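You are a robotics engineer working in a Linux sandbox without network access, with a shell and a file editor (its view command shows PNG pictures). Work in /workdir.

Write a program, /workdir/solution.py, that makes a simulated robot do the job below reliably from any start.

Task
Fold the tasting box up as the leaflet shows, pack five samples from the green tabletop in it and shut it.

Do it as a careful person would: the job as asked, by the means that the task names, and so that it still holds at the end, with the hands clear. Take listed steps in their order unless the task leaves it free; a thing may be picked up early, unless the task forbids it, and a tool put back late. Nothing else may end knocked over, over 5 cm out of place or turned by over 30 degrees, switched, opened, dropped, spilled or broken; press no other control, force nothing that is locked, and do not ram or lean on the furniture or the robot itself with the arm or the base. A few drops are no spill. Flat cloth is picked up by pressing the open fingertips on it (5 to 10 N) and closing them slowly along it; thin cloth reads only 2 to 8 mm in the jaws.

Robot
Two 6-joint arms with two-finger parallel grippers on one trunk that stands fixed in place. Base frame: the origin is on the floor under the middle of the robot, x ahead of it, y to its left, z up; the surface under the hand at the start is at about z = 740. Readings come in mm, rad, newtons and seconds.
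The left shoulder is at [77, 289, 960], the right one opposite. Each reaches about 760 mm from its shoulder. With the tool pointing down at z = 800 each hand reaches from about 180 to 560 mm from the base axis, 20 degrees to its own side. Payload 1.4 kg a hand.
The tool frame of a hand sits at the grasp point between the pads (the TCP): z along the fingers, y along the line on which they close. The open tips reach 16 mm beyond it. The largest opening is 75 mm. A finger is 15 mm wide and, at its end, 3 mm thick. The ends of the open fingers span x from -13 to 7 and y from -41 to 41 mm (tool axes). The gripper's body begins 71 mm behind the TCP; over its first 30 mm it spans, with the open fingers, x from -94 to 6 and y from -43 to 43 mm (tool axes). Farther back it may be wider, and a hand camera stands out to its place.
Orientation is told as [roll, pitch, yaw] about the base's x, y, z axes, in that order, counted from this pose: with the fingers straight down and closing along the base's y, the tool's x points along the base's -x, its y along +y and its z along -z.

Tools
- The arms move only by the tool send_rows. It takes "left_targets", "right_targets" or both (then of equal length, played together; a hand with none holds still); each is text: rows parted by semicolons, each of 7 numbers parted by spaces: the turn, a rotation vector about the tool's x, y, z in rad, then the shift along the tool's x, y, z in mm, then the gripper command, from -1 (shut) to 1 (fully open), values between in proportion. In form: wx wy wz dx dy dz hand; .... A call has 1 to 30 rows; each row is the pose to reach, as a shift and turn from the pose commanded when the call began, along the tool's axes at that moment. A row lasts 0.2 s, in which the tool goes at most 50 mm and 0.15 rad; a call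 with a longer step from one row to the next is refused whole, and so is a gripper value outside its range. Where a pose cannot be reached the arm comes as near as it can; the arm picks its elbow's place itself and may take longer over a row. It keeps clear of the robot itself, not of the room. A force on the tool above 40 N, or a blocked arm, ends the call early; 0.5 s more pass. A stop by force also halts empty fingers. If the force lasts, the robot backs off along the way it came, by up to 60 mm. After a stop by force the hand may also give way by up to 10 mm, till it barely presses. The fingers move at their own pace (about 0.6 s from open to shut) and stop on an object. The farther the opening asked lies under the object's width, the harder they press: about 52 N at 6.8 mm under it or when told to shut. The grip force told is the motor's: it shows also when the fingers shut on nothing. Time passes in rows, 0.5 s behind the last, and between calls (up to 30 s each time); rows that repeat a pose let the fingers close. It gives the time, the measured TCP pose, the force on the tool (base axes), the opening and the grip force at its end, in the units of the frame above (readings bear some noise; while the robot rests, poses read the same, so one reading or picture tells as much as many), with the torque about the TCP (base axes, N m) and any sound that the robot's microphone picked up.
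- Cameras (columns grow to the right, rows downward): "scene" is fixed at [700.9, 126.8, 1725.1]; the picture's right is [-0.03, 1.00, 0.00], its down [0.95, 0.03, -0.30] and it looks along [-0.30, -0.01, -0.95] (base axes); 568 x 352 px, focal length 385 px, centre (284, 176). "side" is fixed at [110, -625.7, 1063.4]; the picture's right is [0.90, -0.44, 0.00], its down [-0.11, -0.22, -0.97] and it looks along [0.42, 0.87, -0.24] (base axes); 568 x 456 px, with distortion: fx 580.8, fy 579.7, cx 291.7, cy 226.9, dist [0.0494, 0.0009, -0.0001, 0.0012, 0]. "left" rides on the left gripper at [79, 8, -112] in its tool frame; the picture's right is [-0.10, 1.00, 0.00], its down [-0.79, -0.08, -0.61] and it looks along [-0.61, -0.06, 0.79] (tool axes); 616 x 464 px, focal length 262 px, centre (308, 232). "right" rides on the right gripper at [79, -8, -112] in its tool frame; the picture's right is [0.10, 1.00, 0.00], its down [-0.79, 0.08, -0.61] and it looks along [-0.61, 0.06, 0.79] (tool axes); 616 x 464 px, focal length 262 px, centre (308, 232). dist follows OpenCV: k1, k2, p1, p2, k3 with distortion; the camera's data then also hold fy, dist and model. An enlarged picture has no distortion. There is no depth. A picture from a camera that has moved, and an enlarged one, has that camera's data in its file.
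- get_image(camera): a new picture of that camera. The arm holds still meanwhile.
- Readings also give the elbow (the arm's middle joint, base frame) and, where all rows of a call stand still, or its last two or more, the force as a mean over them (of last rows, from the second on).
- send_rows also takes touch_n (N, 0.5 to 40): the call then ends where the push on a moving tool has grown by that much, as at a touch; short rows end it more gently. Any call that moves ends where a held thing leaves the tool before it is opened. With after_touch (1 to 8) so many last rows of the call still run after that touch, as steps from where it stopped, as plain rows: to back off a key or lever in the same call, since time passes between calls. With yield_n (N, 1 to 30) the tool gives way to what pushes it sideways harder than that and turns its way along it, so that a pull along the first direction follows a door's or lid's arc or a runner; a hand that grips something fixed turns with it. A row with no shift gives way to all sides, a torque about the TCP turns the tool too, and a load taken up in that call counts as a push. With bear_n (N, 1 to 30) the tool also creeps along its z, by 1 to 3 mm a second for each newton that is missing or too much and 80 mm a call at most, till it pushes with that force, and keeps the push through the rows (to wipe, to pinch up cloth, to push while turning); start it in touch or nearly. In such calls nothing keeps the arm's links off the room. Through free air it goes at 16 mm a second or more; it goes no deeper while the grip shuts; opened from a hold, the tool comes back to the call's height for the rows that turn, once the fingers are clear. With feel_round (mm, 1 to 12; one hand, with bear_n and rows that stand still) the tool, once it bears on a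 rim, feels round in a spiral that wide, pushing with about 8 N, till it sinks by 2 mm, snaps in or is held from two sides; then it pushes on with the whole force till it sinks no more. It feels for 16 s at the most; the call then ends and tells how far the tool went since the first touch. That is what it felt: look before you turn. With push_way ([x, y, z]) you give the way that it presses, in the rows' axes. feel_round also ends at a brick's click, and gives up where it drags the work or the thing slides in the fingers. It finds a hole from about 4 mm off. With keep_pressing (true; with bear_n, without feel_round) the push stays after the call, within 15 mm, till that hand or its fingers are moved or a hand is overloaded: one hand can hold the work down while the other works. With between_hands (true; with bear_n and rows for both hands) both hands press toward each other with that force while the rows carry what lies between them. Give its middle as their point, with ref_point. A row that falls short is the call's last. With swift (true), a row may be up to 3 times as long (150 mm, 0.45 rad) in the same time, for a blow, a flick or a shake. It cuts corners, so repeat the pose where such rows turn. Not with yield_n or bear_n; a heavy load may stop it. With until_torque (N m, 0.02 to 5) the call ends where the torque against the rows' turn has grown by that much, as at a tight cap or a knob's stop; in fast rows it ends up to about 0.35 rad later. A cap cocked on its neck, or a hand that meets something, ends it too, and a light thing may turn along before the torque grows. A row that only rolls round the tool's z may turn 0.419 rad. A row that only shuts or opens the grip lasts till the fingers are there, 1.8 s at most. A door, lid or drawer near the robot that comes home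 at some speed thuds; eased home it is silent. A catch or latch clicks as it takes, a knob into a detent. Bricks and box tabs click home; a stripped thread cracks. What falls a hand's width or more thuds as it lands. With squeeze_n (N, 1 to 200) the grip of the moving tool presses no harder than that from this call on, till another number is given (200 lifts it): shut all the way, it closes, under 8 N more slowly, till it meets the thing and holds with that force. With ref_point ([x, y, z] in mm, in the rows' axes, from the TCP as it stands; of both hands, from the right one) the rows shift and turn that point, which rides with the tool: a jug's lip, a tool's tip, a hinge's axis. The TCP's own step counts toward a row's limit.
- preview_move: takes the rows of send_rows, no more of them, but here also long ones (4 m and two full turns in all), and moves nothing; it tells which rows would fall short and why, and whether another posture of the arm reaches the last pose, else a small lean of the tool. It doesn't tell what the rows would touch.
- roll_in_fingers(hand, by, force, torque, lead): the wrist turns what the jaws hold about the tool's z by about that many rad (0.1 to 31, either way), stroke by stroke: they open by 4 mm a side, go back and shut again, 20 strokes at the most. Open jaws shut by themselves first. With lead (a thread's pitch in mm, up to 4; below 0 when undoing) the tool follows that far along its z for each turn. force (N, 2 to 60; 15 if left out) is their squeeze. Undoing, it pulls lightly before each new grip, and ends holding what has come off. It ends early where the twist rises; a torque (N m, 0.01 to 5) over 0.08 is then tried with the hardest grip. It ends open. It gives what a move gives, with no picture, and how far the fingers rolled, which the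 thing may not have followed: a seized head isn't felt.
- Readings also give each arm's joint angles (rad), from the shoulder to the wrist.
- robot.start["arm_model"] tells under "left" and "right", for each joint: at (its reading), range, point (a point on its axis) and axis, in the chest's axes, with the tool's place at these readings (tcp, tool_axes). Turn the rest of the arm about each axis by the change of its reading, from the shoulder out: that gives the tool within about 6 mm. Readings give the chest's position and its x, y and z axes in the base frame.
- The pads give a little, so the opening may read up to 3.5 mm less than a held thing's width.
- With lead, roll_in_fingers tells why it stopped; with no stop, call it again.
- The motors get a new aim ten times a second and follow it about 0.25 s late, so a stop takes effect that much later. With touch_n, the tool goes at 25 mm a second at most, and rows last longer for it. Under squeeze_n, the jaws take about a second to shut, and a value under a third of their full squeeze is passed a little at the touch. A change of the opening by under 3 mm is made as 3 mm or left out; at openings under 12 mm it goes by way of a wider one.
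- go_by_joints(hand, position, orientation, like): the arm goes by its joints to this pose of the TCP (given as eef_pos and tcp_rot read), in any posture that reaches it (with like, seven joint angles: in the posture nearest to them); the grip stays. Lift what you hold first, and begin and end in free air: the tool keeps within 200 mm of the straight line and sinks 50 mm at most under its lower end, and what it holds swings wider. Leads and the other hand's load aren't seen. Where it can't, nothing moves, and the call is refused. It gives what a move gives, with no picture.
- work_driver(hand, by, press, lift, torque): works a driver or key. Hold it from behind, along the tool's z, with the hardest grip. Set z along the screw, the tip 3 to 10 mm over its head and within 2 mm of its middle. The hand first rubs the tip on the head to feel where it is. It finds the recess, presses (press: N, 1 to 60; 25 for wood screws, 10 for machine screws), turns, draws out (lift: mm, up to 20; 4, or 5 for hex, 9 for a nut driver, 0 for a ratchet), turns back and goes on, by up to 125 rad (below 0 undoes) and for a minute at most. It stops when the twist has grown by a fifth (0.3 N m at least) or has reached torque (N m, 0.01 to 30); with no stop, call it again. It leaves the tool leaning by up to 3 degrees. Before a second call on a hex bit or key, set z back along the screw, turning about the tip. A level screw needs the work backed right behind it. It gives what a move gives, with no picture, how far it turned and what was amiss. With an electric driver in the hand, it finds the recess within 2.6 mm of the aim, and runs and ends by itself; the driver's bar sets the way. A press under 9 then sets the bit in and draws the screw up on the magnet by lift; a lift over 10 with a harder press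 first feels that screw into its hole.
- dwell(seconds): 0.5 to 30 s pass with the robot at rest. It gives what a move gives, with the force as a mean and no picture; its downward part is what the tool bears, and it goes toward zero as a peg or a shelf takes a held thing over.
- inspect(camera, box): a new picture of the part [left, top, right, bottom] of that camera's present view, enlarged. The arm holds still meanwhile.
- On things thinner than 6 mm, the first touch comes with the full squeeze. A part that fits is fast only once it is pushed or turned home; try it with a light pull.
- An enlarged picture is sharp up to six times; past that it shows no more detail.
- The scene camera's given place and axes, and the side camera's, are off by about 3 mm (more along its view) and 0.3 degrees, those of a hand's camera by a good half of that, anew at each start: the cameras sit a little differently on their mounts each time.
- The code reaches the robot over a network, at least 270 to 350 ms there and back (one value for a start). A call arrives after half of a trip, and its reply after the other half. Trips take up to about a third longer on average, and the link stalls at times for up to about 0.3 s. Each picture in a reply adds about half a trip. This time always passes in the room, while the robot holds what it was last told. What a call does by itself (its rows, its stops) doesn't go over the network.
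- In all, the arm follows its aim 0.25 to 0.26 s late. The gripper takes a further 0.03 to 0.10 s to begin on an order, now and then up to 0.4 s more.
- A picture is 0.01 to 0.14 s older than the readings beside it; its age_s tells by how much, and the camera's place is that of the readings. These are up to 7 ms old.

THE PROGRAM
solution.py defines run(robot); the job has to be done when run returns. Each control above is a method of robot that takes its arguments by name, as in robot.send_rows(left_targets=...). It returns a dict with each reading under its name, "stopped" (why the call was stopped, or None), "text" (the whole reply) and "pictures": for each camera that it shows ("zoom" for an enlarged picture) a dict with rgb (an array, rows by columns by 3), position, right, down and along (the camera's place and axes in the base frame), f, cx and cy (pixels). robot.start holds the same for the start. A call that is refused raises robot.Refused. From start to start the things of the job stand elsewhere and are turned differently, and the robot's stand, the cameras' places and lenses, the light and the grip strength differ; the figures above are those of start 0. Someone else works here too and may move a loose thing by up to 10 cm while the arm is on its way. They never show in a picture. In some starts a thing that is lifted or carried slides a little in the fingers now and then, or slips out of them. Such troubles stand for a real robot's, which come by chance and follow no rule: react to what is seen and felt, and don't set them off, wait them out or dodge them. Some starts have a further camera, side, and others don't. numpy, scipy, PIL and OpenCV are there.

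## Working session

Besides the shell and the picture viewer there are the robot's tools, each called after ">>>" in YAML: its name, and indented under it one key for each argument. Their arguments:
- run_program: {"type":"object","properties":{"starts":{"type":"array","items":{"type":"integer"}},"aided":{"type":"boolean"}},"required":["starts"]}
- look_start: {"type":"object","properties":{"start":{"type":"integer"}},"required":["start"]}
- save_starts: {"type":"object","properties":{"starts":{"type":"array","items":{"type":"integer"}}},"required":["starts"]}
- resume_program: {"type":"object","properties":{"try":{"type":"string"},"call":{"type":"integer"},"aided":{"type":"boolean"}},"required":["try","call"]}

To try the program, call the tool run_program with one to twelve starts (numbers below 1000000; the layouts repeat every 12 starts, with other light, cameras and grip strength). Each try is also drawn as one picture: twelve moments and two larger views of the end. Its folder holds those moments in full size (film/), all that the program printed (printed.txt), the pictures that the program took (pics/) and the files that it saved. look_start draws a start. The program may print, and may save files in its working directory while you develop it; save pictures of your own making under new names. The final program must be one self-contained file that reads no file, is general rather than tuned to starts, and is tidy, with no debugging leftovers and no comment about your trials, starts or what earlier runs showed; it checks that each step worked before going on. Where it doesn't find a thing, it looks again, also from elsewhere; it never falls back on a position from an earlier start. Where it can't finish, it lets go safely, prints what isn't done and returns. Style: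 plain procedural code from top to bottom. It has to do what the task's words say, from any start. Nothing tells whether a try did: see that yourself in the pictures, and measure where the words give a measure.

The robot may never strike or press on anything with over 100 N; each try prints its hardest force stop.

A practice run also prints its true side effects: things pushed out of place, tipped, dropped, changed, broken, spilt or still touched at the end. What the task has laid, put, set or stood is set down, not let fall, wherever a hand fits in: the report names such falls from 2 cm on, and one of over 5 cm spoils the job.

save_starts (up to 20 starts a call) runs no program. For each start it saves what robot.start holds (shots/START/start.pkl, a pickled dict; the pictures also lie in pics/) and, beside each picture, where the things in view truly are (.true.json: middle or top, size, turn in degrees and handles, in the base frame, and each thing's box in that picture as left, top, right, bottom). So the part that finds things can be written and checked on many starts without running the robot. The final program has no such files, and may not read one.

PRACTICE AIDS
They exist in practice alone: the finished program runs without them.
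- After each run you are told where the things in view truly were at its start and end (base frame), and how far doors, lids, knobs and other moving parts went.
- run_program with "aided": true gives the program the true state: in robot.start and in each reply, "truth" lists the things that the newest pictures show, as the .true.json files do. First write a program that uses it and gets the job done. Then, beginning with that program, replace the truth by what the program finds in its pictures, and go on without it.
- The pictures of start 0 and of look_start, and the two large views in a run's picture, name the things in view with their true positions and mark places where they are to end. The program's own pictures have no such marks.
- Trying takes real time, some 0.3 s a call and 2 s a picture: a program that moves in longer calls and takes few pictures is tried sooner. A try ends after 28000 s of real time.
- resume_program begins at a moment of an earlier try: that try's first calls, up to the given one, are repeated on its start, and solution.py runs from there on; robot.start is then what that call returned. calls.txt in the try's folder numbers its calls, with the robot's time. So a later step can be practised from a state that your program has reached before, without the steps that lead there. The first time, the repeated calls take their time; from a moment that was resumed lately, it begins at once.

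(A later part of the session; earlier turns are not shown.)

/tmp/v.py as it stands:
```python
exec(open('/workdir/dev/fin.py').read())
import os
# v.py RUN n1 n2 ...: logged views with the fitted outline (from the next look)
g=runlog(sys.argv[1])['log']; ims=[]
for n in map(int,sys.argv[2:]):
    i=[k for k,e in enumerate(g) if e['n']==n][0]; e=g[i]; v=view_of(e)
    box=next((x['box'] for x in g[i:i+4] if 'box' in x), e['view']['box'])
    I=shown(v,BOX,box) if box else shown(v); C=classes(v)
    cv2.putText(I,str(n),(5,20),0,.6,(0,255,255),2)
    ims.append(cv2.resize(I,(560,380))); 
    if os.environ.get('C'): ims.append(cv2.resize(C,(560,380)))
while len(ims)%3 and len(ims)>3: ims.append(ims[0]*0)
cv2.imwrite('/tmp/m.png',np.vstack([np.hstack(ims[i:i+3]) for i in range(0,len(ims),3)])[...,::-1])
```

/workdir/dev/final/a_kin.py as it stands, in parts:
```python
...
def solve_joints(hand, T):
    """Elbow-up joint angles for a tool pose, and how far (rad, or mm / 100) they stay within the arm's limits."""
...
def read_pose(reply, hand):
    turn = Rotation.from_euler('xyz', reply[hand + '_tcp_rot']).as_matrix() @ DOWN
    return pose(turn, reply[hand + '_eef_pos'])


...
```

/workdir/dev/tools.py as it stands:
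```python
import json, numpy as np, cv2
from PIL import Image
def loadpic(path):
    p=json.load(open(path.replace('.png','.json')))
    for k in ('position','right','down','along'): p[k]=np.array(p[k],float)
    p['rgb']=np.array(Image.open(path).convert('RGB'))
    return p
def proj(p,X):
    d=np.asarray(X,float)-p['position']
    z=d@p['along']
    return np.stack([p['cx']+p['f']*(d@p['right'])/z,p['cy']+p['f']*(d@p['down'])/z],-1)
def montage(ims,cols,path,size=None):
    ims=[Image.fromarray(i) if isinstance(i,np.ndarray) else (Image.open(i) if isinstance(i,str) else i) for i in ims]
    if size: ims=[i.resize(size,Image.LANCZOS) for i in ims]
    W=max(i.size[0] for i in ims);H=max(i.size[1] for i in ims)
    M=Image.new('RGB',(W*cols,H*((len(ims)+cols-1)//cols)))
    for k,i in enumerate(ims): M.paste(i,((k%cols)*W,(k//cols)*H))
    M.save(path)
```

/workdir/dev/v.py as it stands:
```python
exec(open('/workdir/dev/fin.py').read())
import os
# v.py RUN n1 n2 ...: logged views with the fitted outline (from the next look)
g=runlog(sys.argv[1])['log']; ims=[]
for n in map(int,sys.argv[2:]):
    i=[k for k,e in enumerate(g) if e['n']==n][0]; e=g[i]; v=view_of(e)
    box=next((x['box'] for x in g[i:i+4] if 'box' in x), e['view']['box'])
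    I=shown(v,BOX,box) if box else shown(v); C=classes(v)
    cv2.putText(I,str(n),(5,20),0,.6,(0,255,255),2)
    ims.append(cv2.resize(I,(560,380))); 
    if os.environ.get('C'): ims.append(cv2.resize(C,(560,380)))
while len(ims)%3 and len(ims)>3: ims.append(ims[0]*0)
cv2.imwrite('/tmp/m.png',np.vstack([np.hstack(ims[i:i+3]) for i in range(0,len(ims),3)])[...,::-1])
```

View /workdir/runs/068_start207/film.png

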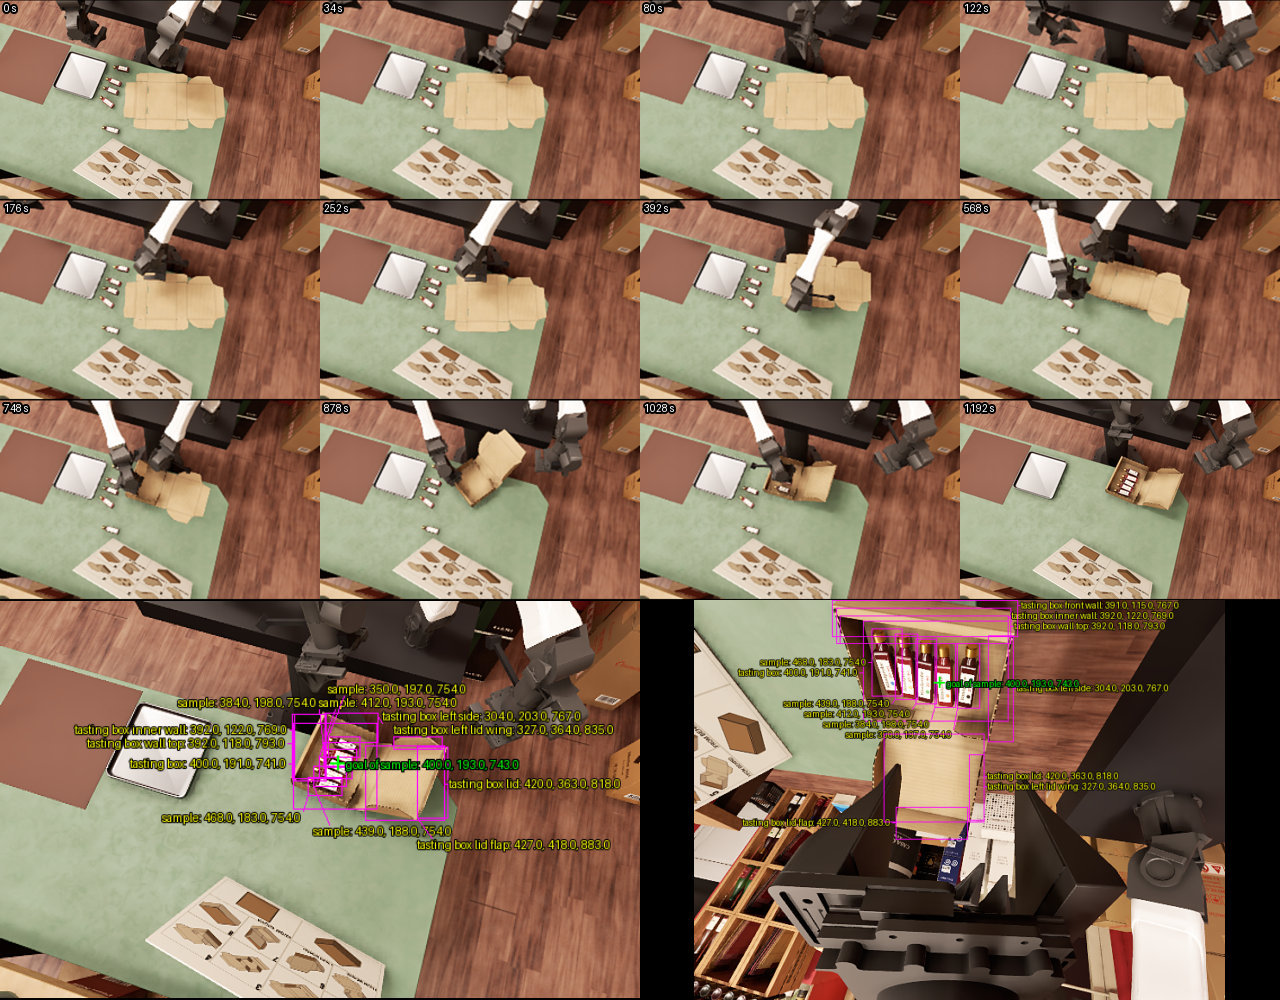

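```bash
cd /workdir; python3 dev/v.py 068_start207 394 401 404; for r in runs/068_start2*; do echo -n "$r: "; grep -E "holds_sample|pack_one" $r/verb.txt | sed -E 's/.*r\[ *(-?[0-9]+) +(-?[0-9]+) +(-?[0-9]+)\] e\[ *(-?[0-9]+) +(-?[0-9]+) +(-?[0-9]+)\].*/\3 \6/' | awk '$1>50{printf "%d(%d) ", $1, $2}'; echo; done
```

```text
runs/068_start200: 75(-4) 82(4) 52(-1) 75(-4) 80(2) 78(-1) 77(-1) 74(-5) 79(1) 75(-4) 80(2) 
runs/068_start201: 52(-1) 76(-3) 79(1) 53(0) 51(-2) 72(-7) 78(0) 52(-2) 73(-8) 77(-1) 52(-1) 77(-2) 78(0) 52(-1) 76(-3) 77(-1) 
runs/068_start202: 51(-2) 53(0) 76(-3) 75(-3) 51(-2) 74(-5) 79(1) 72(-7) 80(2) 53(-2) 76(-6) 81(3) 52(-2) 76(-4) 76(-2) 
runs/068_start203: 
runs/068_start204: 52(-1) 76(-3) 80(2) 54(1) 79(0) 79(1) 53(0) 76(-3) 77(-1) 51(-2) 57(0) 81(-3) 76(-2) 75(-4) 77(-1) 
runs/068_start205: 52(-1) 76(-3) 83(5) 52(-1) 75(-4) 81(3) 53(0) 77(-2) 78(0) 52(-1) 73(-6) 80(2) 74(-5) 79(1) 
runs/068_start206: 55(-1) 81(-3) 80(2) 53(0) 76(-3) 81(3) 54(1) 76(-3) 78(0) 52(-1) 76(-3) 80(2) 52(-1) 74(-5) 82(4) 
runs/068_start207: 52(-1) 80(1) 62(-16) 77(-2) 68(-10) 63(10) 69(-10) 63(-16) 78(0) 61(3) 99(16) 74(-4) 51(-2) 76(-3) 77(-1) 
runs/068_start208: 53(0) 76(-3) 79(1) 53(0) 51(-2) 76(-3) 80(2) 51(-2) 76(-3) 81(3) 51(-2) 78(-1) 80(2) 51(-2) 74(-5) 79(1) 
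runs/068_start209: 
runs/068_start210: 52(-1) 76(-3) 79(1) 53(0) 76(-3) 79(1) 53(0) 77(-2) 78(0) 52(-1) 73(-6) 77(-1) 54(-1) 73(-6) 78(0) 
runs/068_start211: 52(-1) 74(-5) 88(10) 53(0) 54(1) 76(-3) 79(1) 54(1) 76(-3) 80(2) 54(1) 74(-5) 78(0) 51(-2) 74(-5) 84(6) 
```

View /tmp/m.png

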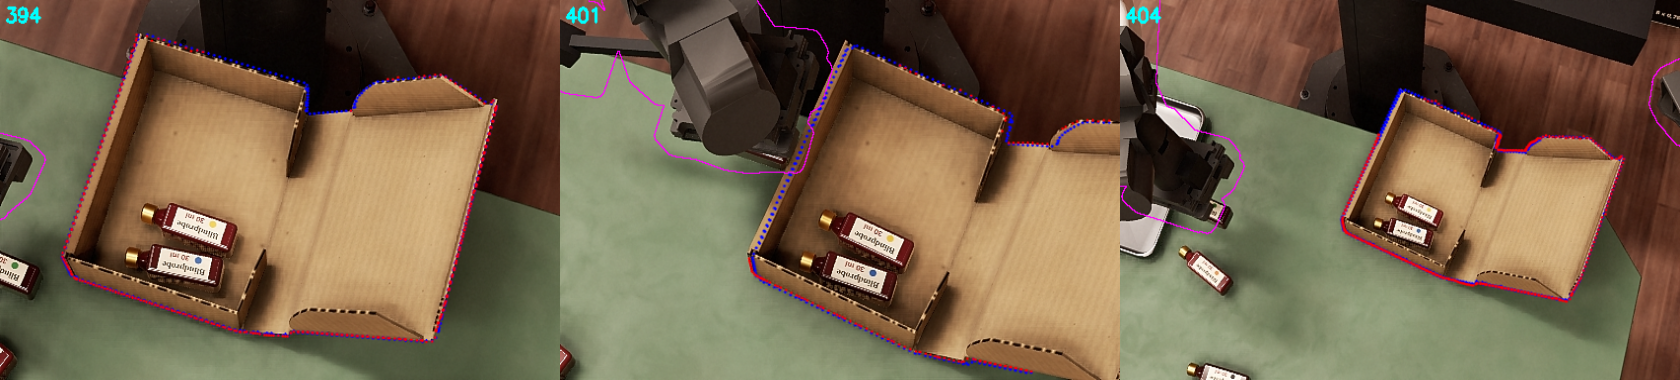

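```bash
cd /workdir; cat dev/final/a_kin.py | sed -n 60,182p; for r in runs/068_start2*; do grep -A1 " cal right" $r/verb.txt | tail -1 | cut -c1-200; done
```

```text
def from_vector(x):
    return pose(Rotation.from_rotvec(x[:3]).as_matrix(), x[3:6])


def turn_vector(T):
    return Rotation.from_matrix(T[:3, :3]).as_rotvec()


def blend(A, B, part, at=(0, 0, 0)):
    """The pose that far from A to B, with the tool's point `at` on a straight line."""
    turn = A[:3, :3] @ Rotation.from_rotvec(turn_vector(inv(A) @ B) * part).as_matrix()
    return pose(turn, (1 - part) * apply(A, at) + part * apply(B, at) - turn @ at)


def steps(A, B, mm, rad):
    D = inv(A) @ B
    return int(max(1, np.ceil(np.linalg.norm(D[:3, 3]) / mm), np.ceil(np.linalg.norm(turn_vector(D)) / rad)))


# ---------------------------------------------------------------- the arms

JOINT_LOW = np.array([-2.583, -1.536, 0.035, -1.536, 0.035, -2.059])
JOINT_HIGH = np.array([3.019, 2.059, 3.054, 1.536, 3.107, 2.059])
JOINT_ZERO = np.array([0, 0, np.pi / 2, 0, np.pi / 2, 0])
JOINT_PLACES = np.array([[0, 0, 0], [20, 0, 0], [20, 0, 264], [265, 0, 324], [339, 0, 324], [339, 0, 324.0]])
TOOL_AT_ZERO = pose(rot(Y, np.pi / 2), (505.3, 0, 280))
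LINK_KG = np.array([0, 1.47, 0.98, 0.47, 0.4, 0.7])


def arm_base(hand):
    return np.array([60, 300 * SIGN[hand], 960])


def chain(hand, q):
    """The tool's pose for these joint angles, and a point and the direction of each joint's axis."""
    s = SIGN[hand]
    T, places, axes = shift(arm_base(hand)), [], []
    for place, axis, rad in zip(JOINT_PLACES, (-s * Z, Y, Y, Y, s * Z, -s * X), q - JOINT_ZERO):
        places.append(apply(T, place))
        axes.append(T[:3, :3] @ axis)
        T = T @ turn_about(place, axis, np.degrees(rad))
    return T @ TOOL_AT_ZERO, np.array(places), np.array(axes)


def jacobian(hand, q):
    T, places, axes = chain(hand, q)
    return np.vstack([np.cross(axes, T[:3, 3] - places).T, axes.T])


def weight_torques(hand, q):
    T, places, axes = chain(hand, q)
    middles = np.vstack([places[0], (places[1:4] + places[2:5]) / 2, places[4] + np.outer([10, 80], T[:3, 2])])
    levers = np.cumsum((LINK_KG[:, None] * middles)[::-1], 0)[::-1] - np.cumsum(LINK_KG[::-1])[::-1, None] * places
    return (np.cross(levers, -9.81e-3 * Z) * axes).sum(1)


def solve_joints(hand, T):
    """Elbow-up joint angles for a tool pose, and how far (rad, or mm / 100) they stay within the arm's limits."""
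    s = SIGN[hand]
    wrist = T[:3, 3] - 166.3 * T[:3, 2] - 44 * T[:3, 0] - arm_base(hand)
    bearing = np.arctan2(wrist[1], wrist[0])
    turn = rot(Z, -bearing) @ T[:3, :3]
    swing = np.arcsin(np.clip(turn[1, 2], -1, 1))
    pitch = (np.arctan2(-turn[2, 2], turn[0, 2]) + np.pi / 2) % (2 * np.pi) - np.pi / 2
    x = rot(Z, -swing) @ rot(Y, -pitch) @ turn[:, 0]
    out, up = np.hypot(*wrist[:2]) - 20 - 74 * np.cos(pitch), wrist[2] + 74 * np.sin(pitch)
    upper, fore, span = 264.0, np.hypot(245, 60), np.hypot(out, up)
    bend = np.arccos(np.clip((span ** 2 - upper ** 2 - fore ** 2) / (2 * upper * fore), -1, 1))
    shoulder = np.arctan2(out, up) - np.arctan2(fore * np.sin(bend), upper + fore * np.cos(bend))
    elbow = bend + np.arctan2(60, 245)
    q = np.array([-s * bearing, shoulder, elbow, pitch - shoulder - elbow + np.pi / 2, np.pi / 2 + s * swing,
                  -s * np.arctan2(x[1], -x[2])])
    return q, min((q - JOINT_LOW).min(), (JOINT_HIGH - q).min(), (upper + fore - span) / 100)


# What sets the true hand apart from its reading, in mrad and mm: joint offsets, sag per N m of weight,
# backlash, the place of the arm's base, and the camera's place on its mount.
USUAL_ERRORS = np.r_[np.zeros(6), 0, 1, 1, 8, 17, 0, -3.7, -1.2, -0.8, -0.8, -0.8, -0.5, 0, -19, 0, 0, 0, -3, np.zeros(6)]
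ERROR_SPREAD = np.r_[8, 10, 10, 30, 30, 30, 0.01, 1, 1, 5, 10, 0.01, [1] * 6, 8, 10, 8, 12, 10, 6, [3] * 3, [1.7] * 3]


def true_tool(hand, q, drag=0, errors=None):
    """Where the tool truly is at these joint readings; drag (-1 to 1) is the way each motor last pulled."""
    e = S.arm[hand].errors if errors is None else errors
    T = chain(hand, q + (e[:6] + e[6:12] * weight_torques(hand, q) + e[12:18] * drag) / 1000)[0]
    return shift(arm_base(hand)) @ from_vector(np.r_[e[18:21] / 1000, e[21:24]]) @ shift(-arm_base(hand)) @ T


def joints_for(hand, T):
    """The joint readings at which the tool truly has this pose, and their margin."""
    aim = T
    for _ in range(2):
        aim = aim @ inv(true_tool(hand, solve_joints(hand, aim)[0])) @ T
    return solve_joints(hand, aim)


def read_pose(reply, hand):
    turn = Rotation.from_euler('xyz', reply[hand + '_tcp_rot']).as_matrix() @ DOWN
    return pose(turn, reply[hand + '_eef_pos'])


# ---------------------------------------------------------------- the hands' shape, in the tool's frame

TIP = np.array([-3.0, 0, 16])


def fingertip(side, width):
    return TIP + (0, side * width / 2, 0)


def block(xs, ys, zs):
    return np.array([(x, y, z) for x in xs for y in ys for z in zs], float)


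def hand_parts(width):
    """The corners of convex parts: two fingers, their carriages, the body, the motor and the camera."""
    finger = np.vstack([block((-13, 7), (0, 3), [16]), block((-94, 6), (0, 23), [-49])])
    carriage = block((-94, 6), (0, 25), (-49, -65))
    parts = [(part + (0, width / 2, 0)) * (1, side, 1) for part in (finger, carriage) for side in (1, -1)]
    return parts + [block((-94, 6), (-43, 43), (-62, -80)), block((-74, -14), (-30, 30), (-80, -150)),
                    block((64, 94), (-22, 22), (-96, -128))]
 158     [ -2.1   0.2   5.   43.9 -25.6 -37.8   0.    1.3   0.4   5.3  14.6  -0.   -3.7  -1.5  -0.6  -1.2  -1.   -0.5   3.5 -19.9  -2.1  13.8   8.6  -5.2  -2.8  -2.2  -1.   -2.4  -0.1  -0.4]
 167     [  2.3  -5.3   6.3  63.6  41.7  63.5   0.    1.4   0.8   8.   18.6  -0.   -3.6  -1.5  -0.4  -0.9  -0.3  -0.5   5.7 -20.5   2.3  11.9   4.4  -5.9  -0.4  -0.4   0.4   0.    1.6   0.4]
 160     [  0.7  -1.7  11.1   3.3  15.8  -0.8   0.    1.    0.9   7.9  17.2   0.   -3.5  -1.4  -0.5   0.1  -0.4  -0.2   2.6 -22.    0.7  -0.3   5.2  -4.6  -0.1   1.4   0.    2.2   0.2   1.1]
 163     [ -4.4   2.6  13.   29.8   8.9  -5.1   0.    0.9   1.8   7.6  23.5  -0.   -3.   -1.9   0.7  -1.6  -0.1   0.4   2.7 -18.1  -4.4   9.4   6.1  -0.6   0.    0.1   0.4  -0.6  -0.9  -0.6]
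 152     [  0.9   0.6  10.2  -1.4  17.3 -54.3  -0.    1.    0.7   6.6  22.7  -0.   -2.9  -1.2  -0.4  -0.3  -1.4  -1.    5.7 -22.6   1.   -7.5   2.7  -2.   -3.3   0.3   0.4  -1.7  -2.    0.2]
 166     [  0.5  -2.3   4.2  27.5   5.5 -72.3   0.    1.2   1.3  10.1  20.8  -0.   -4.3  -1.1  -0.6  -1.   -1.   -1.1   5.8 -16.2   0.6   9.    0.2  -2.6   1.9   1.1  -0.4   0.7  -0.7   0.4]
 158     [ -3.   -0.7  13.4  25.  -37.5  -9.1  -0.    0.8   1.    9.4  21.9  -0.   -3.7  -0.8  -0.5  -0.3  -0.6  -0.7  -2.9 -23.7  -3.    6.9  -1.6  -3.3  -5.   -1.4  -2.2   2.1  -0.2  -0.2]
 160     [  0.8   2.8 -10.2 -51.9   3.2  68.    0.    0.8   1.    6.1   8.   -0.   -3.5  -0.4   0.5   0.5  -1.9  -1.5   1.2 -10.3   0.8 -12.   -3.7  -1.    0.4  -2.4  -0.9  -0.4   0.    3.7]
 169     [  6.9  -3.8   5.9   2.9  48.7  33.3  -0.    1.3   0.5   8.4  14.    0.   -4.   -2.1  -1.1  -1.6  -0.7  -0.3  -1.5 -19.    6.9   5.5   2.   -2.8  -0.3   0.3  -0.5   2.4  -0.2   3. ]
 160     [ -0.8  -3.2  -2.4 -17.   -1.7  20.7   0.    0.8   0.4   7.8  17.3  -0.   -4.2  -0.9  -1.4  -1.3  -0.6  -0.7   1.5 -11.6  -0.8  -4.4   0.4  -3.7  -4.2  -1.3  -0.7  -0.1   2.2  -2.7]
 164     [ -3.7  -1.2   1.1 -17.  -11.  -53.1   0.    1.    0.5   6.4  18.   -0.   -4.4  -1.   -0.5  -0.4  -0.6  -0.6   3.7 -15.7  -3.7  -0.3  -0.5  -3.1   2.6   2.1   0.5   1.   -1.2  -2.1]
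 162     [  1.4  -3.8   2.9  32.    6.3  48.8  -0.    1.1   0.9   8.3  14.5   0.   -3.6  -1.4  -1.1  -0.7  -1.1  -0.7   3.7 -15.8   1.4   7.3  -2.7  -3.8  -3.1  -0.2   0.2   0.5   1.4   1.4]
```

```bash
cd /workdir; cat dev/fin.py; cat > /tmp/res.py <<'E'
import sys
exec(open('/workdir/dev/fin.py').read())
run_, hand, a, b = sys.argv[1], sys.argv[2], int(sys.argv[3]), int(sys.argv[4])
log = pickle.load(open('/workdir/runs/%s/log.pkl' % run_, 'rb'))['log']
np.set_printoptions(precision=0, suppress=True, linewidth=200)
last=None
for e in log:
    if a <= e['n'] <= b and e['call'] in ('send_rows','go_by_joints'):
        cmd, aim, slip, push = e['arm'][hand]
        if last is not None and np.allclose(last, cmd): continue
        last = cmd
        M = read_pose(e['r'], hand)
        qc, qm = solve_joints(hand, cmd)[0], solve_joints(hand, M)[0]
        print(e['n'], e['call'][:4], (qc-qm)*1000, slip.round(), (cmd[:3,3]-M[:3,3]), 'push', np.abs(push[:3]).sum().round(), np.array(e['r'][hand+'_wrist_force']))
E
python3 /tmp/res.py 068_start207 right 362 412; echo; python3 /tmp/res.py 068_start207 right 30 75 | head -30
```

```text
# loads the final program's pieces into the caller's namespace, plus offline helpers
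import glob,pickle,json,sys,time
for f in sorted(glob.glob('/workdir/dev/final/[a-z]_*.py')): exec(compile(open(f).read(),f,'exec'))
exec(open('/workdir/dev/tools.py').read())
np.set_printoptions(precision=2,suppress=True,linewidth=200)
def shot(n):
    s=pickle.load(open(f'/workdir/shots/{n}/start.pkl','rb'))
    tr=[x for f in glob.glob(f'/workdir/shots/{n}/pics/*.true.json') for x in (lambda j:j if isinstance(j,list) else j.get('things',j))(json.load(open(f)))]
    b=[x for x in tr if x['name']=='tasting box'][0]
    return s,dict(x=b['centre'][0],y=b['centre'][1],yaw=b['yaw']),sorted({(*x['centre'][:2],x['yaw']) for x in tr if x['name']=='sample'})
def draw(rgb,view,shape,thing,k=1):
    I=cv2.resize(rgb,None,fx=k,fy=k,interpolation=cv2.INTER_CUBIC)
    for p in outline_points(view,shape,thing)[1]: cv2.circle(I,tuple(int(round(((c+.5)*k-.5)*8)) for c in p),6,(0,0,255),-1,cv2.LINE_AA,3)
    for p in find_edges(view,shape,thing,3)[2]: cv2.circle(I,tuple(int(round(((c+.5)*k-.5)*8)) for c in p),5,(255,0,0),-1,cv2.LINE_AA,3)
    return I
def classes(v): return (np.dstack([v.card,v.green+v.card*.8,v.wood]).clip(0,1)*255).astype(np.uint8)
def runlog(name): return pickle.load(open(glob.glob(f'/workdir/runs/{name}*/log.pkl')[0],'rb'))
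def view_of(e):
    d=e['view']; rgb=cv2.imdecode(d['png'],1); v=make_view(dict(d['pic'],rgb=rgb),d['cast']); v.camera=d['camera']
    c=np.unpackbits(d['clear'])[:v.card.size].reshape(v.card.shape)
    for im in (v.card,v.green,v.wood,v.clear): im*=c
    v.rgb=rgb; return v
def shown(v,shape=None,thing=None):
    I=v.rgb.copy(); I[cv2.morphologyEx(v.clear.astype(np.uint8),cv2.MORPH_GRADIENT,np.ones((2,2)))>0]=(255,0,255)
    return draw(I,v,shape,thing) if shape else I
def start_view(n,cam='scene'):
    s,b,sm=shot(n); begin(SimpleNamespace(start=s)); note_lenses(s['pictures'])
    v=make_view(s['pictures'][cam],S.lens[cam].cast); v.rgb=s['pictures'][cam]['rgb']
    blank_out(v,[p for h in SIGN for p in robot_parts(h,h==cam)],7)
    return v,dict(dict.fromkeys(CREASES,0.0),**b,tip=0),sm
362 send [ -3. -24. -20.  34.  -9.   1.] [-1. -1. -1.  1. -1. -1.] [ 1.  2. 13.] push 0.0 [-2. -0. -4.]
363 send [  3. -20. -16.  12.  -8.  -8.] [-1. -1. -1.  1. -1. -1.] [2. 1. 9.] push 0.0 [-0.  2. -4.]
366 send [  0.  20.   8. -13. -13.  -8.] [ 1.  1.  1. -1. -1. -1.] [-4.  1. -9.] push 0.0 [0. 0. 3.]
369 send [  3.  17.  11. -19.   6.  12.] [ 1.  1.  1. -1.  1.  1.] [-3. -1. -9.] push 0.0 [ 0. -2.  3.]
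370 send [ -1.  20. -15.   8.   4.  -0.] [ 0.  1. -1.  1.  0.  0.] [ 1. -1. -5.] push 0.0 [-7. -3.  2.]
371 send [-1. 22.  5. -6.  5.  1.] [ 0.  1.  1. -1.  0.  0.] [ -4.  -4. -10.] push 0.0 [ 1. -0.  4.]
372 send [  2.  35. -37.  29.  15.  21.] [ 1.  1. -1.  1.  1.  1.] [-2. -2. -9.] push 0.0 [-11. -10.  -0.]
374 send [  1.  24.   4. -16.   6.  10.] [ 1.  1.  1. -1.  1.  1.] [ -1.  -1. -13.] push 0.0 [1. 1. 2.]
375 send [ -6.  25. -30.  10.   0.  -4.] [ 0.  1. -1.  1.  1.  0.] [ 4. -2. -5.] push 0.0 [-13.  -9.   0.]
376 send [ -4.  36. -50.  26.  -3. -13.] [-1.  1. -1.  1.  0. -1.] [ 3. -1. -6.] push 0.0 [-12.  -9.   0.]
377 send [  6.  24. -28.  14.   4.  10.] [ 1.  1. -1.  1.  1.  1.] [-2.  2. -5.] push 0.0 [-12. -11.   0.]
378 send [  6.  26.   7. -20.   6.  11.] [ 1.  1.  1. -1.  1.  1.] [ -4.   0. -15.] push 0.0 [ 0. -1.  3.]
379 send [ -7.   2. -42.  39.  -7.  -8.] [-1.  1. -1.  1.  0. -1.] [ 2. -2. 10.] push 0.0 [-5. -3. -4.]
380 send [  1.  21. -23. -20. -13.  -9.] [-1.  1.  1. -1. -1. -1.] [ 8.  6. -4.] push 0.0 [-10.  -4.   0.]
383 send [  0.  21.  15. -16.  -3.  10.] [-1.  1.  1. -1. -0.  1.] [ -5.  -2. -13.] push 0.0 [1. 0. 3.]
384 send [ 7. 17.  8. -7.  0.  9.] [ 0.  1.  1. -1. -0.  1.] [-5.  1. -9.] push 0.0 [2. 0. 3.]
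385 send [ 7. 19.  9. -8.  1.  9.] [ 0.  1.  1. -1. -0.  1.] [ -7.   1. -11.] push 0.0 [-1. -2.  3.]
386 send [  3.  33. -39.  27.  17.  24.] [ 1.  1. -1.  1.  1.  1.] [-1. -2. -7.] push 0.0 [-12.  -9.  -2.]
388 send [-3. 23. -2. -9.  9. 11.] [ 1.  1.  1. -1.  1.  1.] [  1.  -3. -11.] push 0.0 [2. 2. 1.]
389 send [ -1.  19. -15.   1.   1. -12.] [-1.  1. -1.  1.  0. -1.] [ 1. -0. -6.] push 0.0 [-11.  -9.  -0.]
390 send [  4.  12.  -1. -15.   8.  13.] [ 1.  1. -1.  0.  1.  1.] [ 0.  2. -6.] push 0.0 [-12. -10.  -0.]
391 send [  4.  29.  -0. -13.   6.  11.] [ 1.  1.  1. -1.  1.  1.] [ -3.  -1. -14.] push 0.0 [2. 1. 2.]
392 send [ -6.  -5. -31.  26.  -5.  -8.] [-1.  0. -1.  1.  0. -1.] [ 3. -1. 11.] push 0.0 [-7. -5. -4.]
393 send [  4.  20.   5. -10. -13.  -8.] [-1. -0.  1. -1. -1. -1.] [ -3.   3. -11.] push 0.0 [3. 1. 2.]
396 send [  7.  21.   7. -11.   3.   8.] [-0.  1.  1. -1. -0.  1.] [ -4.   2. -12.] push 0.0 [-0.  0.  2.]
397 send [  3.  17. -18.   9.   7.  11.] [ 1.  1. -1.  1.  0.  1.] [-1.  0. -4.] push 0.0 [-10.  -4.   1.]
398 send [ -3.  21. -29.  19.   1. -10.] [-1.  1. -1.  1. -0. -1.] [ 1. -2. -3.] push 0.0 [-10.  -4.  -0.]
399 send [-2. 22.  6. -7.  2. -7.] [-1.  1.  1. -1. -0. -1.] [ -3.  -3. -12.] push 0.0 [-2.  1.  3.]
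400 send [  7. -26. -22. -24.   5.  29.] [ 1. -1.  1. -1.  1.  1.] [ 8. 12. 19.] push 0.0 [ 8.  7. -2.]
402 send [  5.  27.   1.  12. -11. -10.] [-1.  1. -1.  1. -1. -1.] [ -7.   2. -14.] push 0.0 [ 0. -0.  2.]
405 send [ -1.   2.  17. -50.  39.  33.] [ 1.  1.  1. -1.  1.  1.] [ 8.  2. -2.] push 0.0 [ -8. -13.  -0.]
407 send [ -7.  14.  16. -25.  11.   9.] [ 1.  1.  1. -1.  1.  1.] [  4.  -4. -11.] push 0.0 [0. 4. 2.]
408 send [ -3.   7. -13.   3. -13. -15.] [-1.  1. -1.  1. -1. -1.] [ 1.  1. -0.] push 0.0 [ -7. -11.   0.]
409 send [  3.  23. -22.  12.  12.  10.] [ 1.  1. -1.  1.  1.  1.] [-1. -1. -7.] push 0.0 [ -6. -12.   0.]
410 send [ -3. -30.   2. -15.   5.  -3.] [ 0. -1.  1. -1.  0.  0.] [ 6.  5. 18.] push 0.0 [ 6. 11. -2.]
411 send [ -3.  38. -11.  -6.   5.   0.] [ 0.  1.  1. -1.  1.  0.] [  0.  -4. -17.] push 0.0 [0. 1. 3.]
412 send [ -4. -12. -55.  56.  -5. -10.] [-1. -1. -1.  1. -1. -1.] [ 2. -1. 21.] push 0.0 [-2.  0. -2.]

31 send [-1. -6. -5. -1.  3. -8.] [-1. -1.  1. -1.  1. -1.] [ 0. -2.  2.] push 0.0 [ 2. -2.  1.]
36 send [  4.  22. -21. -15.  -7. -11.] [ 1.  1. -1. -1. -1. -1.] [ 5.  7. -2.] push 0.0 [-7. -4. -1.]
38 send [  5. -15.  11. -10.  -9.  -9.] [ 1. -1.  1. -1. -1. -1.] [-2.  2.  2.] push 0.0 [5. 3. 2.]
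40 send [  8.  12.   9. -17.  11. -10.] [ 1.  1.  1. -1.  1. -1.] [-2. -1. -3.] push 0.0 [ 1. -0.  4.]
42 send [  7. -15. -22.  22.  15.  16.] [ 1. -1. -1.  1.  1.  1.] [ 0.  2. 11.] push 0.0 [ 2. -0. -5.]
44 send [ -7.  17.   7. -12. -10.  11.] [-1.  1.  1. -1. -1.  1.] [-0. -3. -8.] push 0.0 [-0.  1.  4.]
46 send [  1.  22. -20. -20. -11. -13.] [-1.  1. -1. -1. -1. -1.] [ 4.  4. -0.] push 0.0 [-7. -3.  3.]
48 send [ -2. -19.  14.   2. -14.  20.] [-1. -1.  1.  1. -1.  1.] [-3.  0.  4.] push 0.0 [ 5.  2. -2.]
50 send [  8.  23. -20.  11.  16.  14.] [ 1.  1. -1.  1.  1.  1.] [ 1.  3. -8.] push 0.0 [-10.  -4.   1.]
52 send [  5.  31. -33.  20. -16. -17.] [ 1.  1. -1.  1. -1. -1.] [-2.  3. -5.] push 0.0 [-14.  -7.  -2.]
54 send [ -5. -36.  20. -17.  11. -12.] [-1. -1.  1. -1.  1. -1.] [ 4. -3. 11.] push 0.0 [12.  3. -0.]
56 send [  2.  28. -10.  -6.  18.  13.] [ 1.  1. -1. -1.  1.  1.] [  2.  -0. -10.] push 0.0 [-4. -4.  0.]
58 send [  4. -27. -21.  10.  19.  -9.] [ 1. -1.  1.  1.  1. -1.] [ 1.  3. 18.] push 0.0 [ 1.  0. -3.]
60 send [ -3.   8.  23. -28.  -8.  11.] [-1.  1.  1. -1. -1.  1.] [  1.   1. -10.] push 0.0 [-5. -7. -1.]
62 send [  8. -24.  10. -10.  -6.  16.] [ 1. -1.  1. -1. -1.  1.] [-3.  3.  9.] push 0.0 [6. 6. 1.]
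64 send [  1. -25.  15.   8.  -4. -10.] [-1. -1.  1.  1. -1. -1.] [-4.  4.  4.] push 0.0 [ 5. -4.  0.]
```

```bash
cd /workdir; python3 /tmp/res.py 068_start207 right 258 363 | cut -c1-120; sed -n 168,178p runs/068_start207/verb.txt | cut -c1-600
```

```text
259 send [ -3.  16. -14.  12.  -9.  12.] [-1.  1. -1.  1.  1.  1.] [-0.  1. -3.] push 0.0 [-7. -3. -0.]
263 send [  0.  17. -32. -19.   1.   2.] [-1. -1.  1.  1. -1. -1.] [9. 5. 1.] push 0.0 [-12.  -6.   1.]
264 send [ -4. -31.  17.  12. -16.  -6.] [-1. -1.  1.  1. -1. -1.] [-4. -2. 11.] push 0.0 [ 9.  3. -2.]
268 send [  0.  22.   7. -11.  14.  -4.] [-1.  1.  1. -1.  1. -1.] [ -2.  -3. -13.] push 0.0 [-3. -0.  3.]
271 send [ 7. 57.  1. 68. 35.  0.] [ 1.  1. -1.  1.  1.  1.] [-20. -18. -30.] push 10.0 [-9. -7.  4.]
272 send [ 6. 75.  8. 72. 37.  4.] [ 1.  1. -1.  1.  1.  1.] [-25. -24. -39.] push 10.0 [-7. -7.  8.]
273 send [  15. -185.  340. -211.   59.   -2.] [ 1. -1.  1. -1.  1.  0.] [-2. -4.  9.] push 0.0 [-9. -7. -0.]
274 send [  4.   3. -19.  23.   0.   2.] [ 1.  1. -1.  1.  1.  1.] [-3.  1.  3.] push 0.0 [-7. -7.  0.]
284 send [  1.  20.  -3. -19. -12. -10.] [-1.  1.  1. -1. -1. -1.] [ 1.  2. -6.] push 0.0 [-4. -2.  2.]
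287 send [ 2. 54. -6. 70. 49. -1.] [ 1.  1. -1.  1.  1.  1.] [-16. -19. -29.] push 10.0 [-9. -5.  4.]
288 send [-10.  77.  20.  82.  97.   1.] [ 1.  1. -1.  1.  1.  1.] [-19. -40. -42.] push 10.0 [-4. -2.  8.]
289 send [-11. 112.  46. 103. 113. -10.] [ 1.  1. -1.  1.  1.  1.] [-33. -55. -64.] push 16.0 [-2. -0. 13.]
290 send [-10. 114.  74. 113. 112. -18.] [ 1.  1. -1.  1.  1.  1.] [-43. -63. -67.] push 21.0 [-4. -2. 16.]
291 send [  5. -10. -46.  23.  17.  -4.] [ 1. -1.  1. -1.  1.  1.] [ 8.  6. 17.] push 0.0 [-13. -12.  -6.]
292 send [  2. -32. -27.  14.   0.  -1.] [ 1. -1. -1.  1.  1.  1.] [ 7.  7. 23.] push 0.0 [-2. -1.  0.]
293 send [  3. 153.  60.  11. -14.   5.] [ 1.  1.  1. -1.  1.  1.] [-47. -32. -85.] push 22.0 [-2. -3. 23.]
297 send [ -5. -23.  10. -12. -17. -13.] [-1. -1.  1. -1. -1. -1.] [2. 0. 9.] push 0.0 [9. 4. 0.]
301 send [ -2. -17.  11.   7.   9.  -6.] [-1. -1.  1.  1.  1. -1.] [-5.  1.  3.] push 0.0 [ 5. -4.  2.]
304 send [  3.  21. -16. -11.  15.   9.] [ 1.  1. -0. -1.  1.  1.] [ 4.  3. -4.] push 0.0 [-3. -5.  1.]
307 send [  3.  21. -17.  -6.  15.   9.] [ 1.  1. -1. -1.  1.  1.] [ 4.  3. -4.] push 0.0 [-5. -7.  1.]
308 send [ -5.  -4.   9. -10.   7.  -7.] [ 0. -0.  1. -1.  1.  0.] [ 2. -3. -0.] push 0.0 [2. 3. 1.]
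309 send [ -3.  22.   8. -10.   7.  -2.] [ 0.  1.  1. -1.  1.  0.] [ -2.  -6. -11.] push 0.0 [0. 0. 4.]
310 send [ -7.  25. -27.  40. -42. -24.] [-1.  1. -1. -1. -1. -1.] [-4. -1. -3.] push 0.0 [-9. -2.  2.]
311 send [ -6.  27. -24.  15. -29. -12.] [-1.  1. -1. -1. -1. -1.] [-2. -1. -5.] push 0.0 [-14.  -3.   2.]
318 send [ 46.  35.  38.  74. -72. -19.] [ 1. -1.  1. -1.  1. -1.] [-53.   2. -31.] push 17.0 [ 5. -3.  6.]
319 send [  59.   28.   33.   81. -127.  -23.] [ 1. -1.  1. -1.  1. -1.] [-62.  14. -25.] push 17.0 [ 9. -2.  5.]
321 send [  6. -20.  15. -21.   7.  -8.] [ 1. -1.  1. -1.  1. -1.] [2. 4. 7.] push 0.0 [ 7.  4. -2.]
324 send [ -4.  29. -13. -15. -22.  14.] [-1.  1. -1. -1. -1.  1.] [ 0.  2. -9.] push 0.0 [-8. -4.  3.]
333 send [  5. -19.  14. -16.  12.  -9.] [ 1. -1.  1. -1.  1. -1.] [2. 2. 6.] push 0.0 [ 7.  5. -2.]
336 send [ -5.  31. -20.  -2. -26.  13.] [-1.  1. -1. -1. -1.  1.] [-1.  1. -8.] push 0.0 [-10.  -3.   2.]
338 send [ -5.  21.   3. -11. -22.  16.] [-1.  1. -0. -1. -1.  1.] [-3. -1. -9.] push 0.0 [-13.  -4.   2.]
340 send [  4. -24.  11.  -7.  13.  -8.] [-1.  1. -1.  1. -1.  1.] [3. 1. 9.] push 0.0 [10.  4. -2.]
341 send [ -5.  17.  -8.  18. -37.  15.] [-1.  1. -1.  1. -1.  1.] [-7. -0. -3.] push 0.0 [-13.  -5.   1.]
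348 send [  7. -23.  19. -21.  25. -11.] [ 1. -1.  1. -1.  1. -1.] [3. 2. 7.] push 0.0 [ 8.  5. -1.]
349 send [  4. -20.  13. -14.  12.  -7.] [ 1. -1.  1. -1.  1. -1.] [2. 1. 7.] push 0.0 [ 8.  5. -2.]
351 send [ -7.  25.  12.  -8. -16.  -1.] [-1.  1.  1. -1. -1. -1.] [ -5.  -6. -13.] push 0.0 [-0.  1.  5.]
362 send [ -3. -24. -20.  34.  -9.   1.] [-1. -1. -1.  1. -1. -1.] [ 1.  2. 13.] push 0.0 [-2. -0. -4.]
363 send [  3. -20. -16.  12.  -8.  -8.] [-1. -1. -1.  1. -1. -1.] [2. 1. 9.] push 0.0 [-0.  2. -4.]
 696 #267 look r moved 12: front=38 top=2 inner=2 ns=80 nfe=82 nbe=88 fs=82 ffe=76 fbe=84 x=459 y=200 yaw=3 
 701   #268 roll_front l[-105   44   16] e[0 2 1] F[-2  3 19] w2.0 N57 r[  37 -201   60] e[ 1 -4 -2] F[-3  0  3] w15.7 N0 
 701 #270 look r moved 11: front=36 top=1 inner=2 ns=83 nfe=82 nbe=88 fs=82 ffe=76 fbe=83 x=449 y=116 yaw=-1 
 711   #272 roll_front r[ 36 -75  34] e[ 1 -5 -7] F[-7 -7  8] w59.5 N0 
 711 #273 send_rows STOP stopped in row 8 (right hand): the held thing left the tool; the commanded pose is now the measured one {'stopped in row 8 (right hand)': 'the held thing left the tool; the commanded pose is now the measured one'}
 717   #274 let_go r[ 26 -65  63] e[ 1  0 -7] F[-7 -7  0] w49.1 N0 
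 720   #275 let_go l[-94  56 107] e[ 3 -2 -3] F[-1 -1 -4] w24.1 N0 
 720 #276 look moved 0: front=53 top=50 inner=61 ns=85 nfe=82 nbe=88 fs=78 ffe=75 fbe=83 x=449 y=116 yaw=-1 
 724   #278 take_side l[-102   43   69] e[ 0  1 -1] F[1 2 4] w50.1 N0 
 724 #280 look l moved 0: front=53 top=50 inner=60 ns=81 nfe=82 nbe=88 fs=79 ffe=75 fbe=83 x=449 y=116 yaw=-1 
 728   #281 pinch l[-100   42   18] e[-4  0  3] F[-7  0  4] w2.0 N57 
```

```bash
cd /workdir; grep "====" runs/068_start205/verb.txt | tr '\n' ' '; echo; n=$(grep "==== .* pack_samples" runs/068_start205/verb.txt | sed -E 's/.*#([0-9]+).*/\1/'); python3 /tmp/res.py 068_start205 right $n $((n+32)) | cut -c1-120; sed -n 246,275p runs/068_start207/verb.txt | cut -c1-130
```

```text
 174 ==== #69 raise_sides  493 ==== #199 turn_ears_in  627 ==== #245 fold_front  705 ==== #273 raise_back_wall  777 ==== #298 fold_wings_and_flap  897 ==== #336 pack_samples 1043 ==== #409 shut_lid 
336 send [  1. -19. -26.  39.  -8.   8.] [ 1. -1. -1.  1.  1.  1.] [ 0.  4. 12.] push 0.0 [-0.  0. -3.]
337 send [ -1. -14. -20.   9. -12. -11.] [-1. -1. -1.  1. -1. -1.] [ 3. -1.  8.] push 0.0 [-1.  2. -4.]
340 send [  2.  18.   4.  -6. -15. -17.] [ 1.  1.  1. -1. -1. -1.] [-4.  0. -6.] push 0.0 [1. 0. 3.]
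343 send [ 5. 17.  8. -7. -6. 13.] [ 1.  1.  1. -1. -0.  1.] [-6. -1. -6.] push 0.0 [ 1. -1.  4.]
344 send [ 7. 18.  2.  0. -5.  9.] [ 1.  1.  1. -1. -0.  1.] [-6. -1. -5.] push 0.0 [-2. -1.  4.]
345 send [ -7.  29. -37.  31.  11.  15.] [-1.  1. -1.  1.  1.  1.] [ 2. -5. -6.] push 0.0 [-9. -7. -2.]
347 send [ -6.  21.   4. -11.   8.   9.] [-1.  1.  1. -1.  1.  1.] [  1.  -5. -12.] push 0.0 [1. 2. 2.]
348 send [ -5.  27. -39.  20.   9.  10.] [-1.  1. -1.  1.  1.  1.] [ 4. -2. -4.] push 0.0 [-10.  -9.  -1.]
349 send [ -3.  28. -32.  17.   9.   9.] [-1.  1. -1.  1.  1.  1.] [ 2. -2. -6.] push 0.0 [-10.  -9.   0.]
350 send [ -3.  24.  10. -20.   8.   9.] [-1.  1.  1. -1.  1.  1.] [ -1.  -4. -15.] push 0.0 [0. 0. 2.]
351 send [ -3. -25. -20.  34.  -3.  -6.] [-1. -1. -1.  1.  0. -1.] [ 1. -2. 18.] push 0.0 [-1.  1. -3.]
352 send [ -5.  15.   6.  -3. -13.  -9.] [-1.  1.  1. -1. -1. -1.] [-3. -2. -6.] push 0.0 [-1.  1.  2.]
355 send [  3.  15.  11. -14.   6.  10.] [ 1.  1.  1. -1.  1.  1.] [-4. -2. -7.] push 0.0 [ 1. -2.  2.]
356 send [ 4. 16.  2. -2.  7.  7.] [ 1.  1.  1. -1.  1.  1.] [-4. -2. -5.] push 0.0 [-1. -1.  4.]
357 send [  3.  34. -51.  32.  10.   8.] [ 1.  1. -1.  1.  1.  1.] [ 1.  1. -4.] push 0.0 [-10. -10.  -2.]
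359 send [  2.  21.   4. -12.   9.   9.] [ 1.  1.  1. -1.  1.  1.] [ -2.  -2. -12.] push 0.0 [1. 0. 3.]
360 send [ -5.  23. -26.  13.   5.  -5.] [ 0.  1. -1.  1.  1.  0.] [ 3. -2. -5.] push 0.0 [-10.  -8.   0.]
361 send [ -6.  26. -30.  11.   3.  -9.] [-1.  1. -1.  1.  1. -1.] [ 4. -1. -5.] push 0.0 [-11.  -9.  -1.]
362 send [  0.  27. -34.  12.   5.   3.] [ 0.  1. -1.  1.  1.  0.] [ 2.  1. -5.] push 0.0 [-8. -8.  0.]
363 send [  0.  27.   1. -12.   5.   2.] [ 0.  1.  1. -1.  1.  0.] [ -1.  -2. -13.] push 0.0 [1. 0. 2.]
364 send [ -6. -29. -15.  25.  -6. -10.] [-1. -1. -1.  1. -0. -1.] [ 3. -1. 19.] push 0.0 [-1. -1. -3.]
365 send [  0.  17.  16. -16. -10.  -9.] [-1.  1.  1. -1. -1. -1.] [ -5.   0. -10.] push 0.0 [1. 0. 3.]
368 send [  7.  19.  14. -11.   7.   9.] [ 0.  1.  1. -1.  0.  1.] [ -7.  -0. -11.] push 0.0 [ 0. -1.  2.]
 971 ==== #362 pack_samples
 976   #363 take_stock r[-147 -565  194] e[-2 -3 -1] F[ 0  2 -4] w74.5 N0 
 976 #364 look moved 1: front=90 top=83 inner=97 back=39 lid=1 flap=54 ns=90 nfe=90 nbe=87 nw=92 fs=90 ffe=90 fbe=81 fw=91 x=425 y
 976 samples [[720, 1, 2], [598, -67, -20], [408, -69, 3], [488, -73, -5], [536, -71, -4]]
 983   #366 pack_one r[ -20 -149   52] e[-3  2 -1] F[0 0 3] w54.5 N0 
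 983 #367 look moved 0: front=90 top=83 inner=97 back=39 lid=1 flap=54 ns=90 nfe=90 nbe=87 nw=91 fs=90 ffe=90 fbe=81 fw=91 x=424 y
 983 #368 sample x=407 y=-67 yaw=1 
 986   #369 settle r[ -20 -149   35] e[-3  0 -1] F[ 0 -2  3] w54.5 N0 
 987   #370 settle r[ -17 -147   37] e[0 2 1] F[-7 -3  2] w54.5 N0 
 992   #371 pack_one r[ -17 -147    8] e[0 2 0] F[1 0 4] w24.6 N22 
 996   #372 holds_sample r[53  5 80] e[-1  3  1] F[-11 -10   0] w24.6 N22 
 998   #374 settle r[50  2 37] e[-4  0 -3] F[1 1 2] w24.6 N22 
1000   #375 settle r[50  2 38] e[-4  0 -2] F[-13  -9   0] w24.6 N22 
1001   #376 settle r[57 -2 40] e[ 3 -4  0] F[-12  -9   0] w24.6 N22 
1002   #377 settle r[57  0 40] e[ 3 -2  0] F[-12 -11   0] w24.6 N21 
1005   #378 holds_sample r[55  3 14] e[1 1 2] F[ 0 -1  3] w24.6 N22 
1008   #379 pack_one r[62  3 62] e[  0   1 -16] F[-5 -3 -4] w31.2 N0 
1011   #380 pack_one r[  51 -164   43] e[-10 -10 -10] F[-10  -4   0] w48.2 N0 
1011 #381 look moved 7: front=90 top=83 inner=97 back=38 lid=1 flap=54 ns=90 nfe=90 nbe=87 nw=92 fs=90 ffe=90 fbe=81 fw=92 x=425 y
1011 #382 sample x=485 y=-75 yaw=-5 
1014   #383 settle r[  58 -153   36] e[ 2 -3  0] F[1 0 3] w48.2 N0 
1015   #384 settle r[  56 -150   35] e[ 0  0 -1] F[2 0 3] w48.2 N0 
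1020   #385 pack_one r[  56 -150    6] e[ 0  0 -2] F[-1 -2  3] w24.6 N22 
1023   #386 holds_sample r[23  4 77] e[-2  2 -2] F[-12  -9  -2] w24.6 N22 
1025   #388 settle r[18  5 35] e[-7  3 -5] F[2 2 1] w24.6 N22 
1027   #389 settle r[31 -5 40] e[ 6 -7  0] F[-11  -9   0] w24.6 N22 
1028   #390 settle r[24  4 40] e[-1  2  0] F[-12 -10   0] w24.6 N22 
1030   #391 holds_sample r[24  4 13] e[-1  2  1] F[2 1 2] w24.6 N21 
1033   #392 pack_one r[33  2 68] e[  0   0 -10] F[-7 -5 -4] w31.2 N0 
1036   #393 pack_one r[ 115 -152   63] e[ 6 -6 10] F[3 1 2] w53.2 N0 
```

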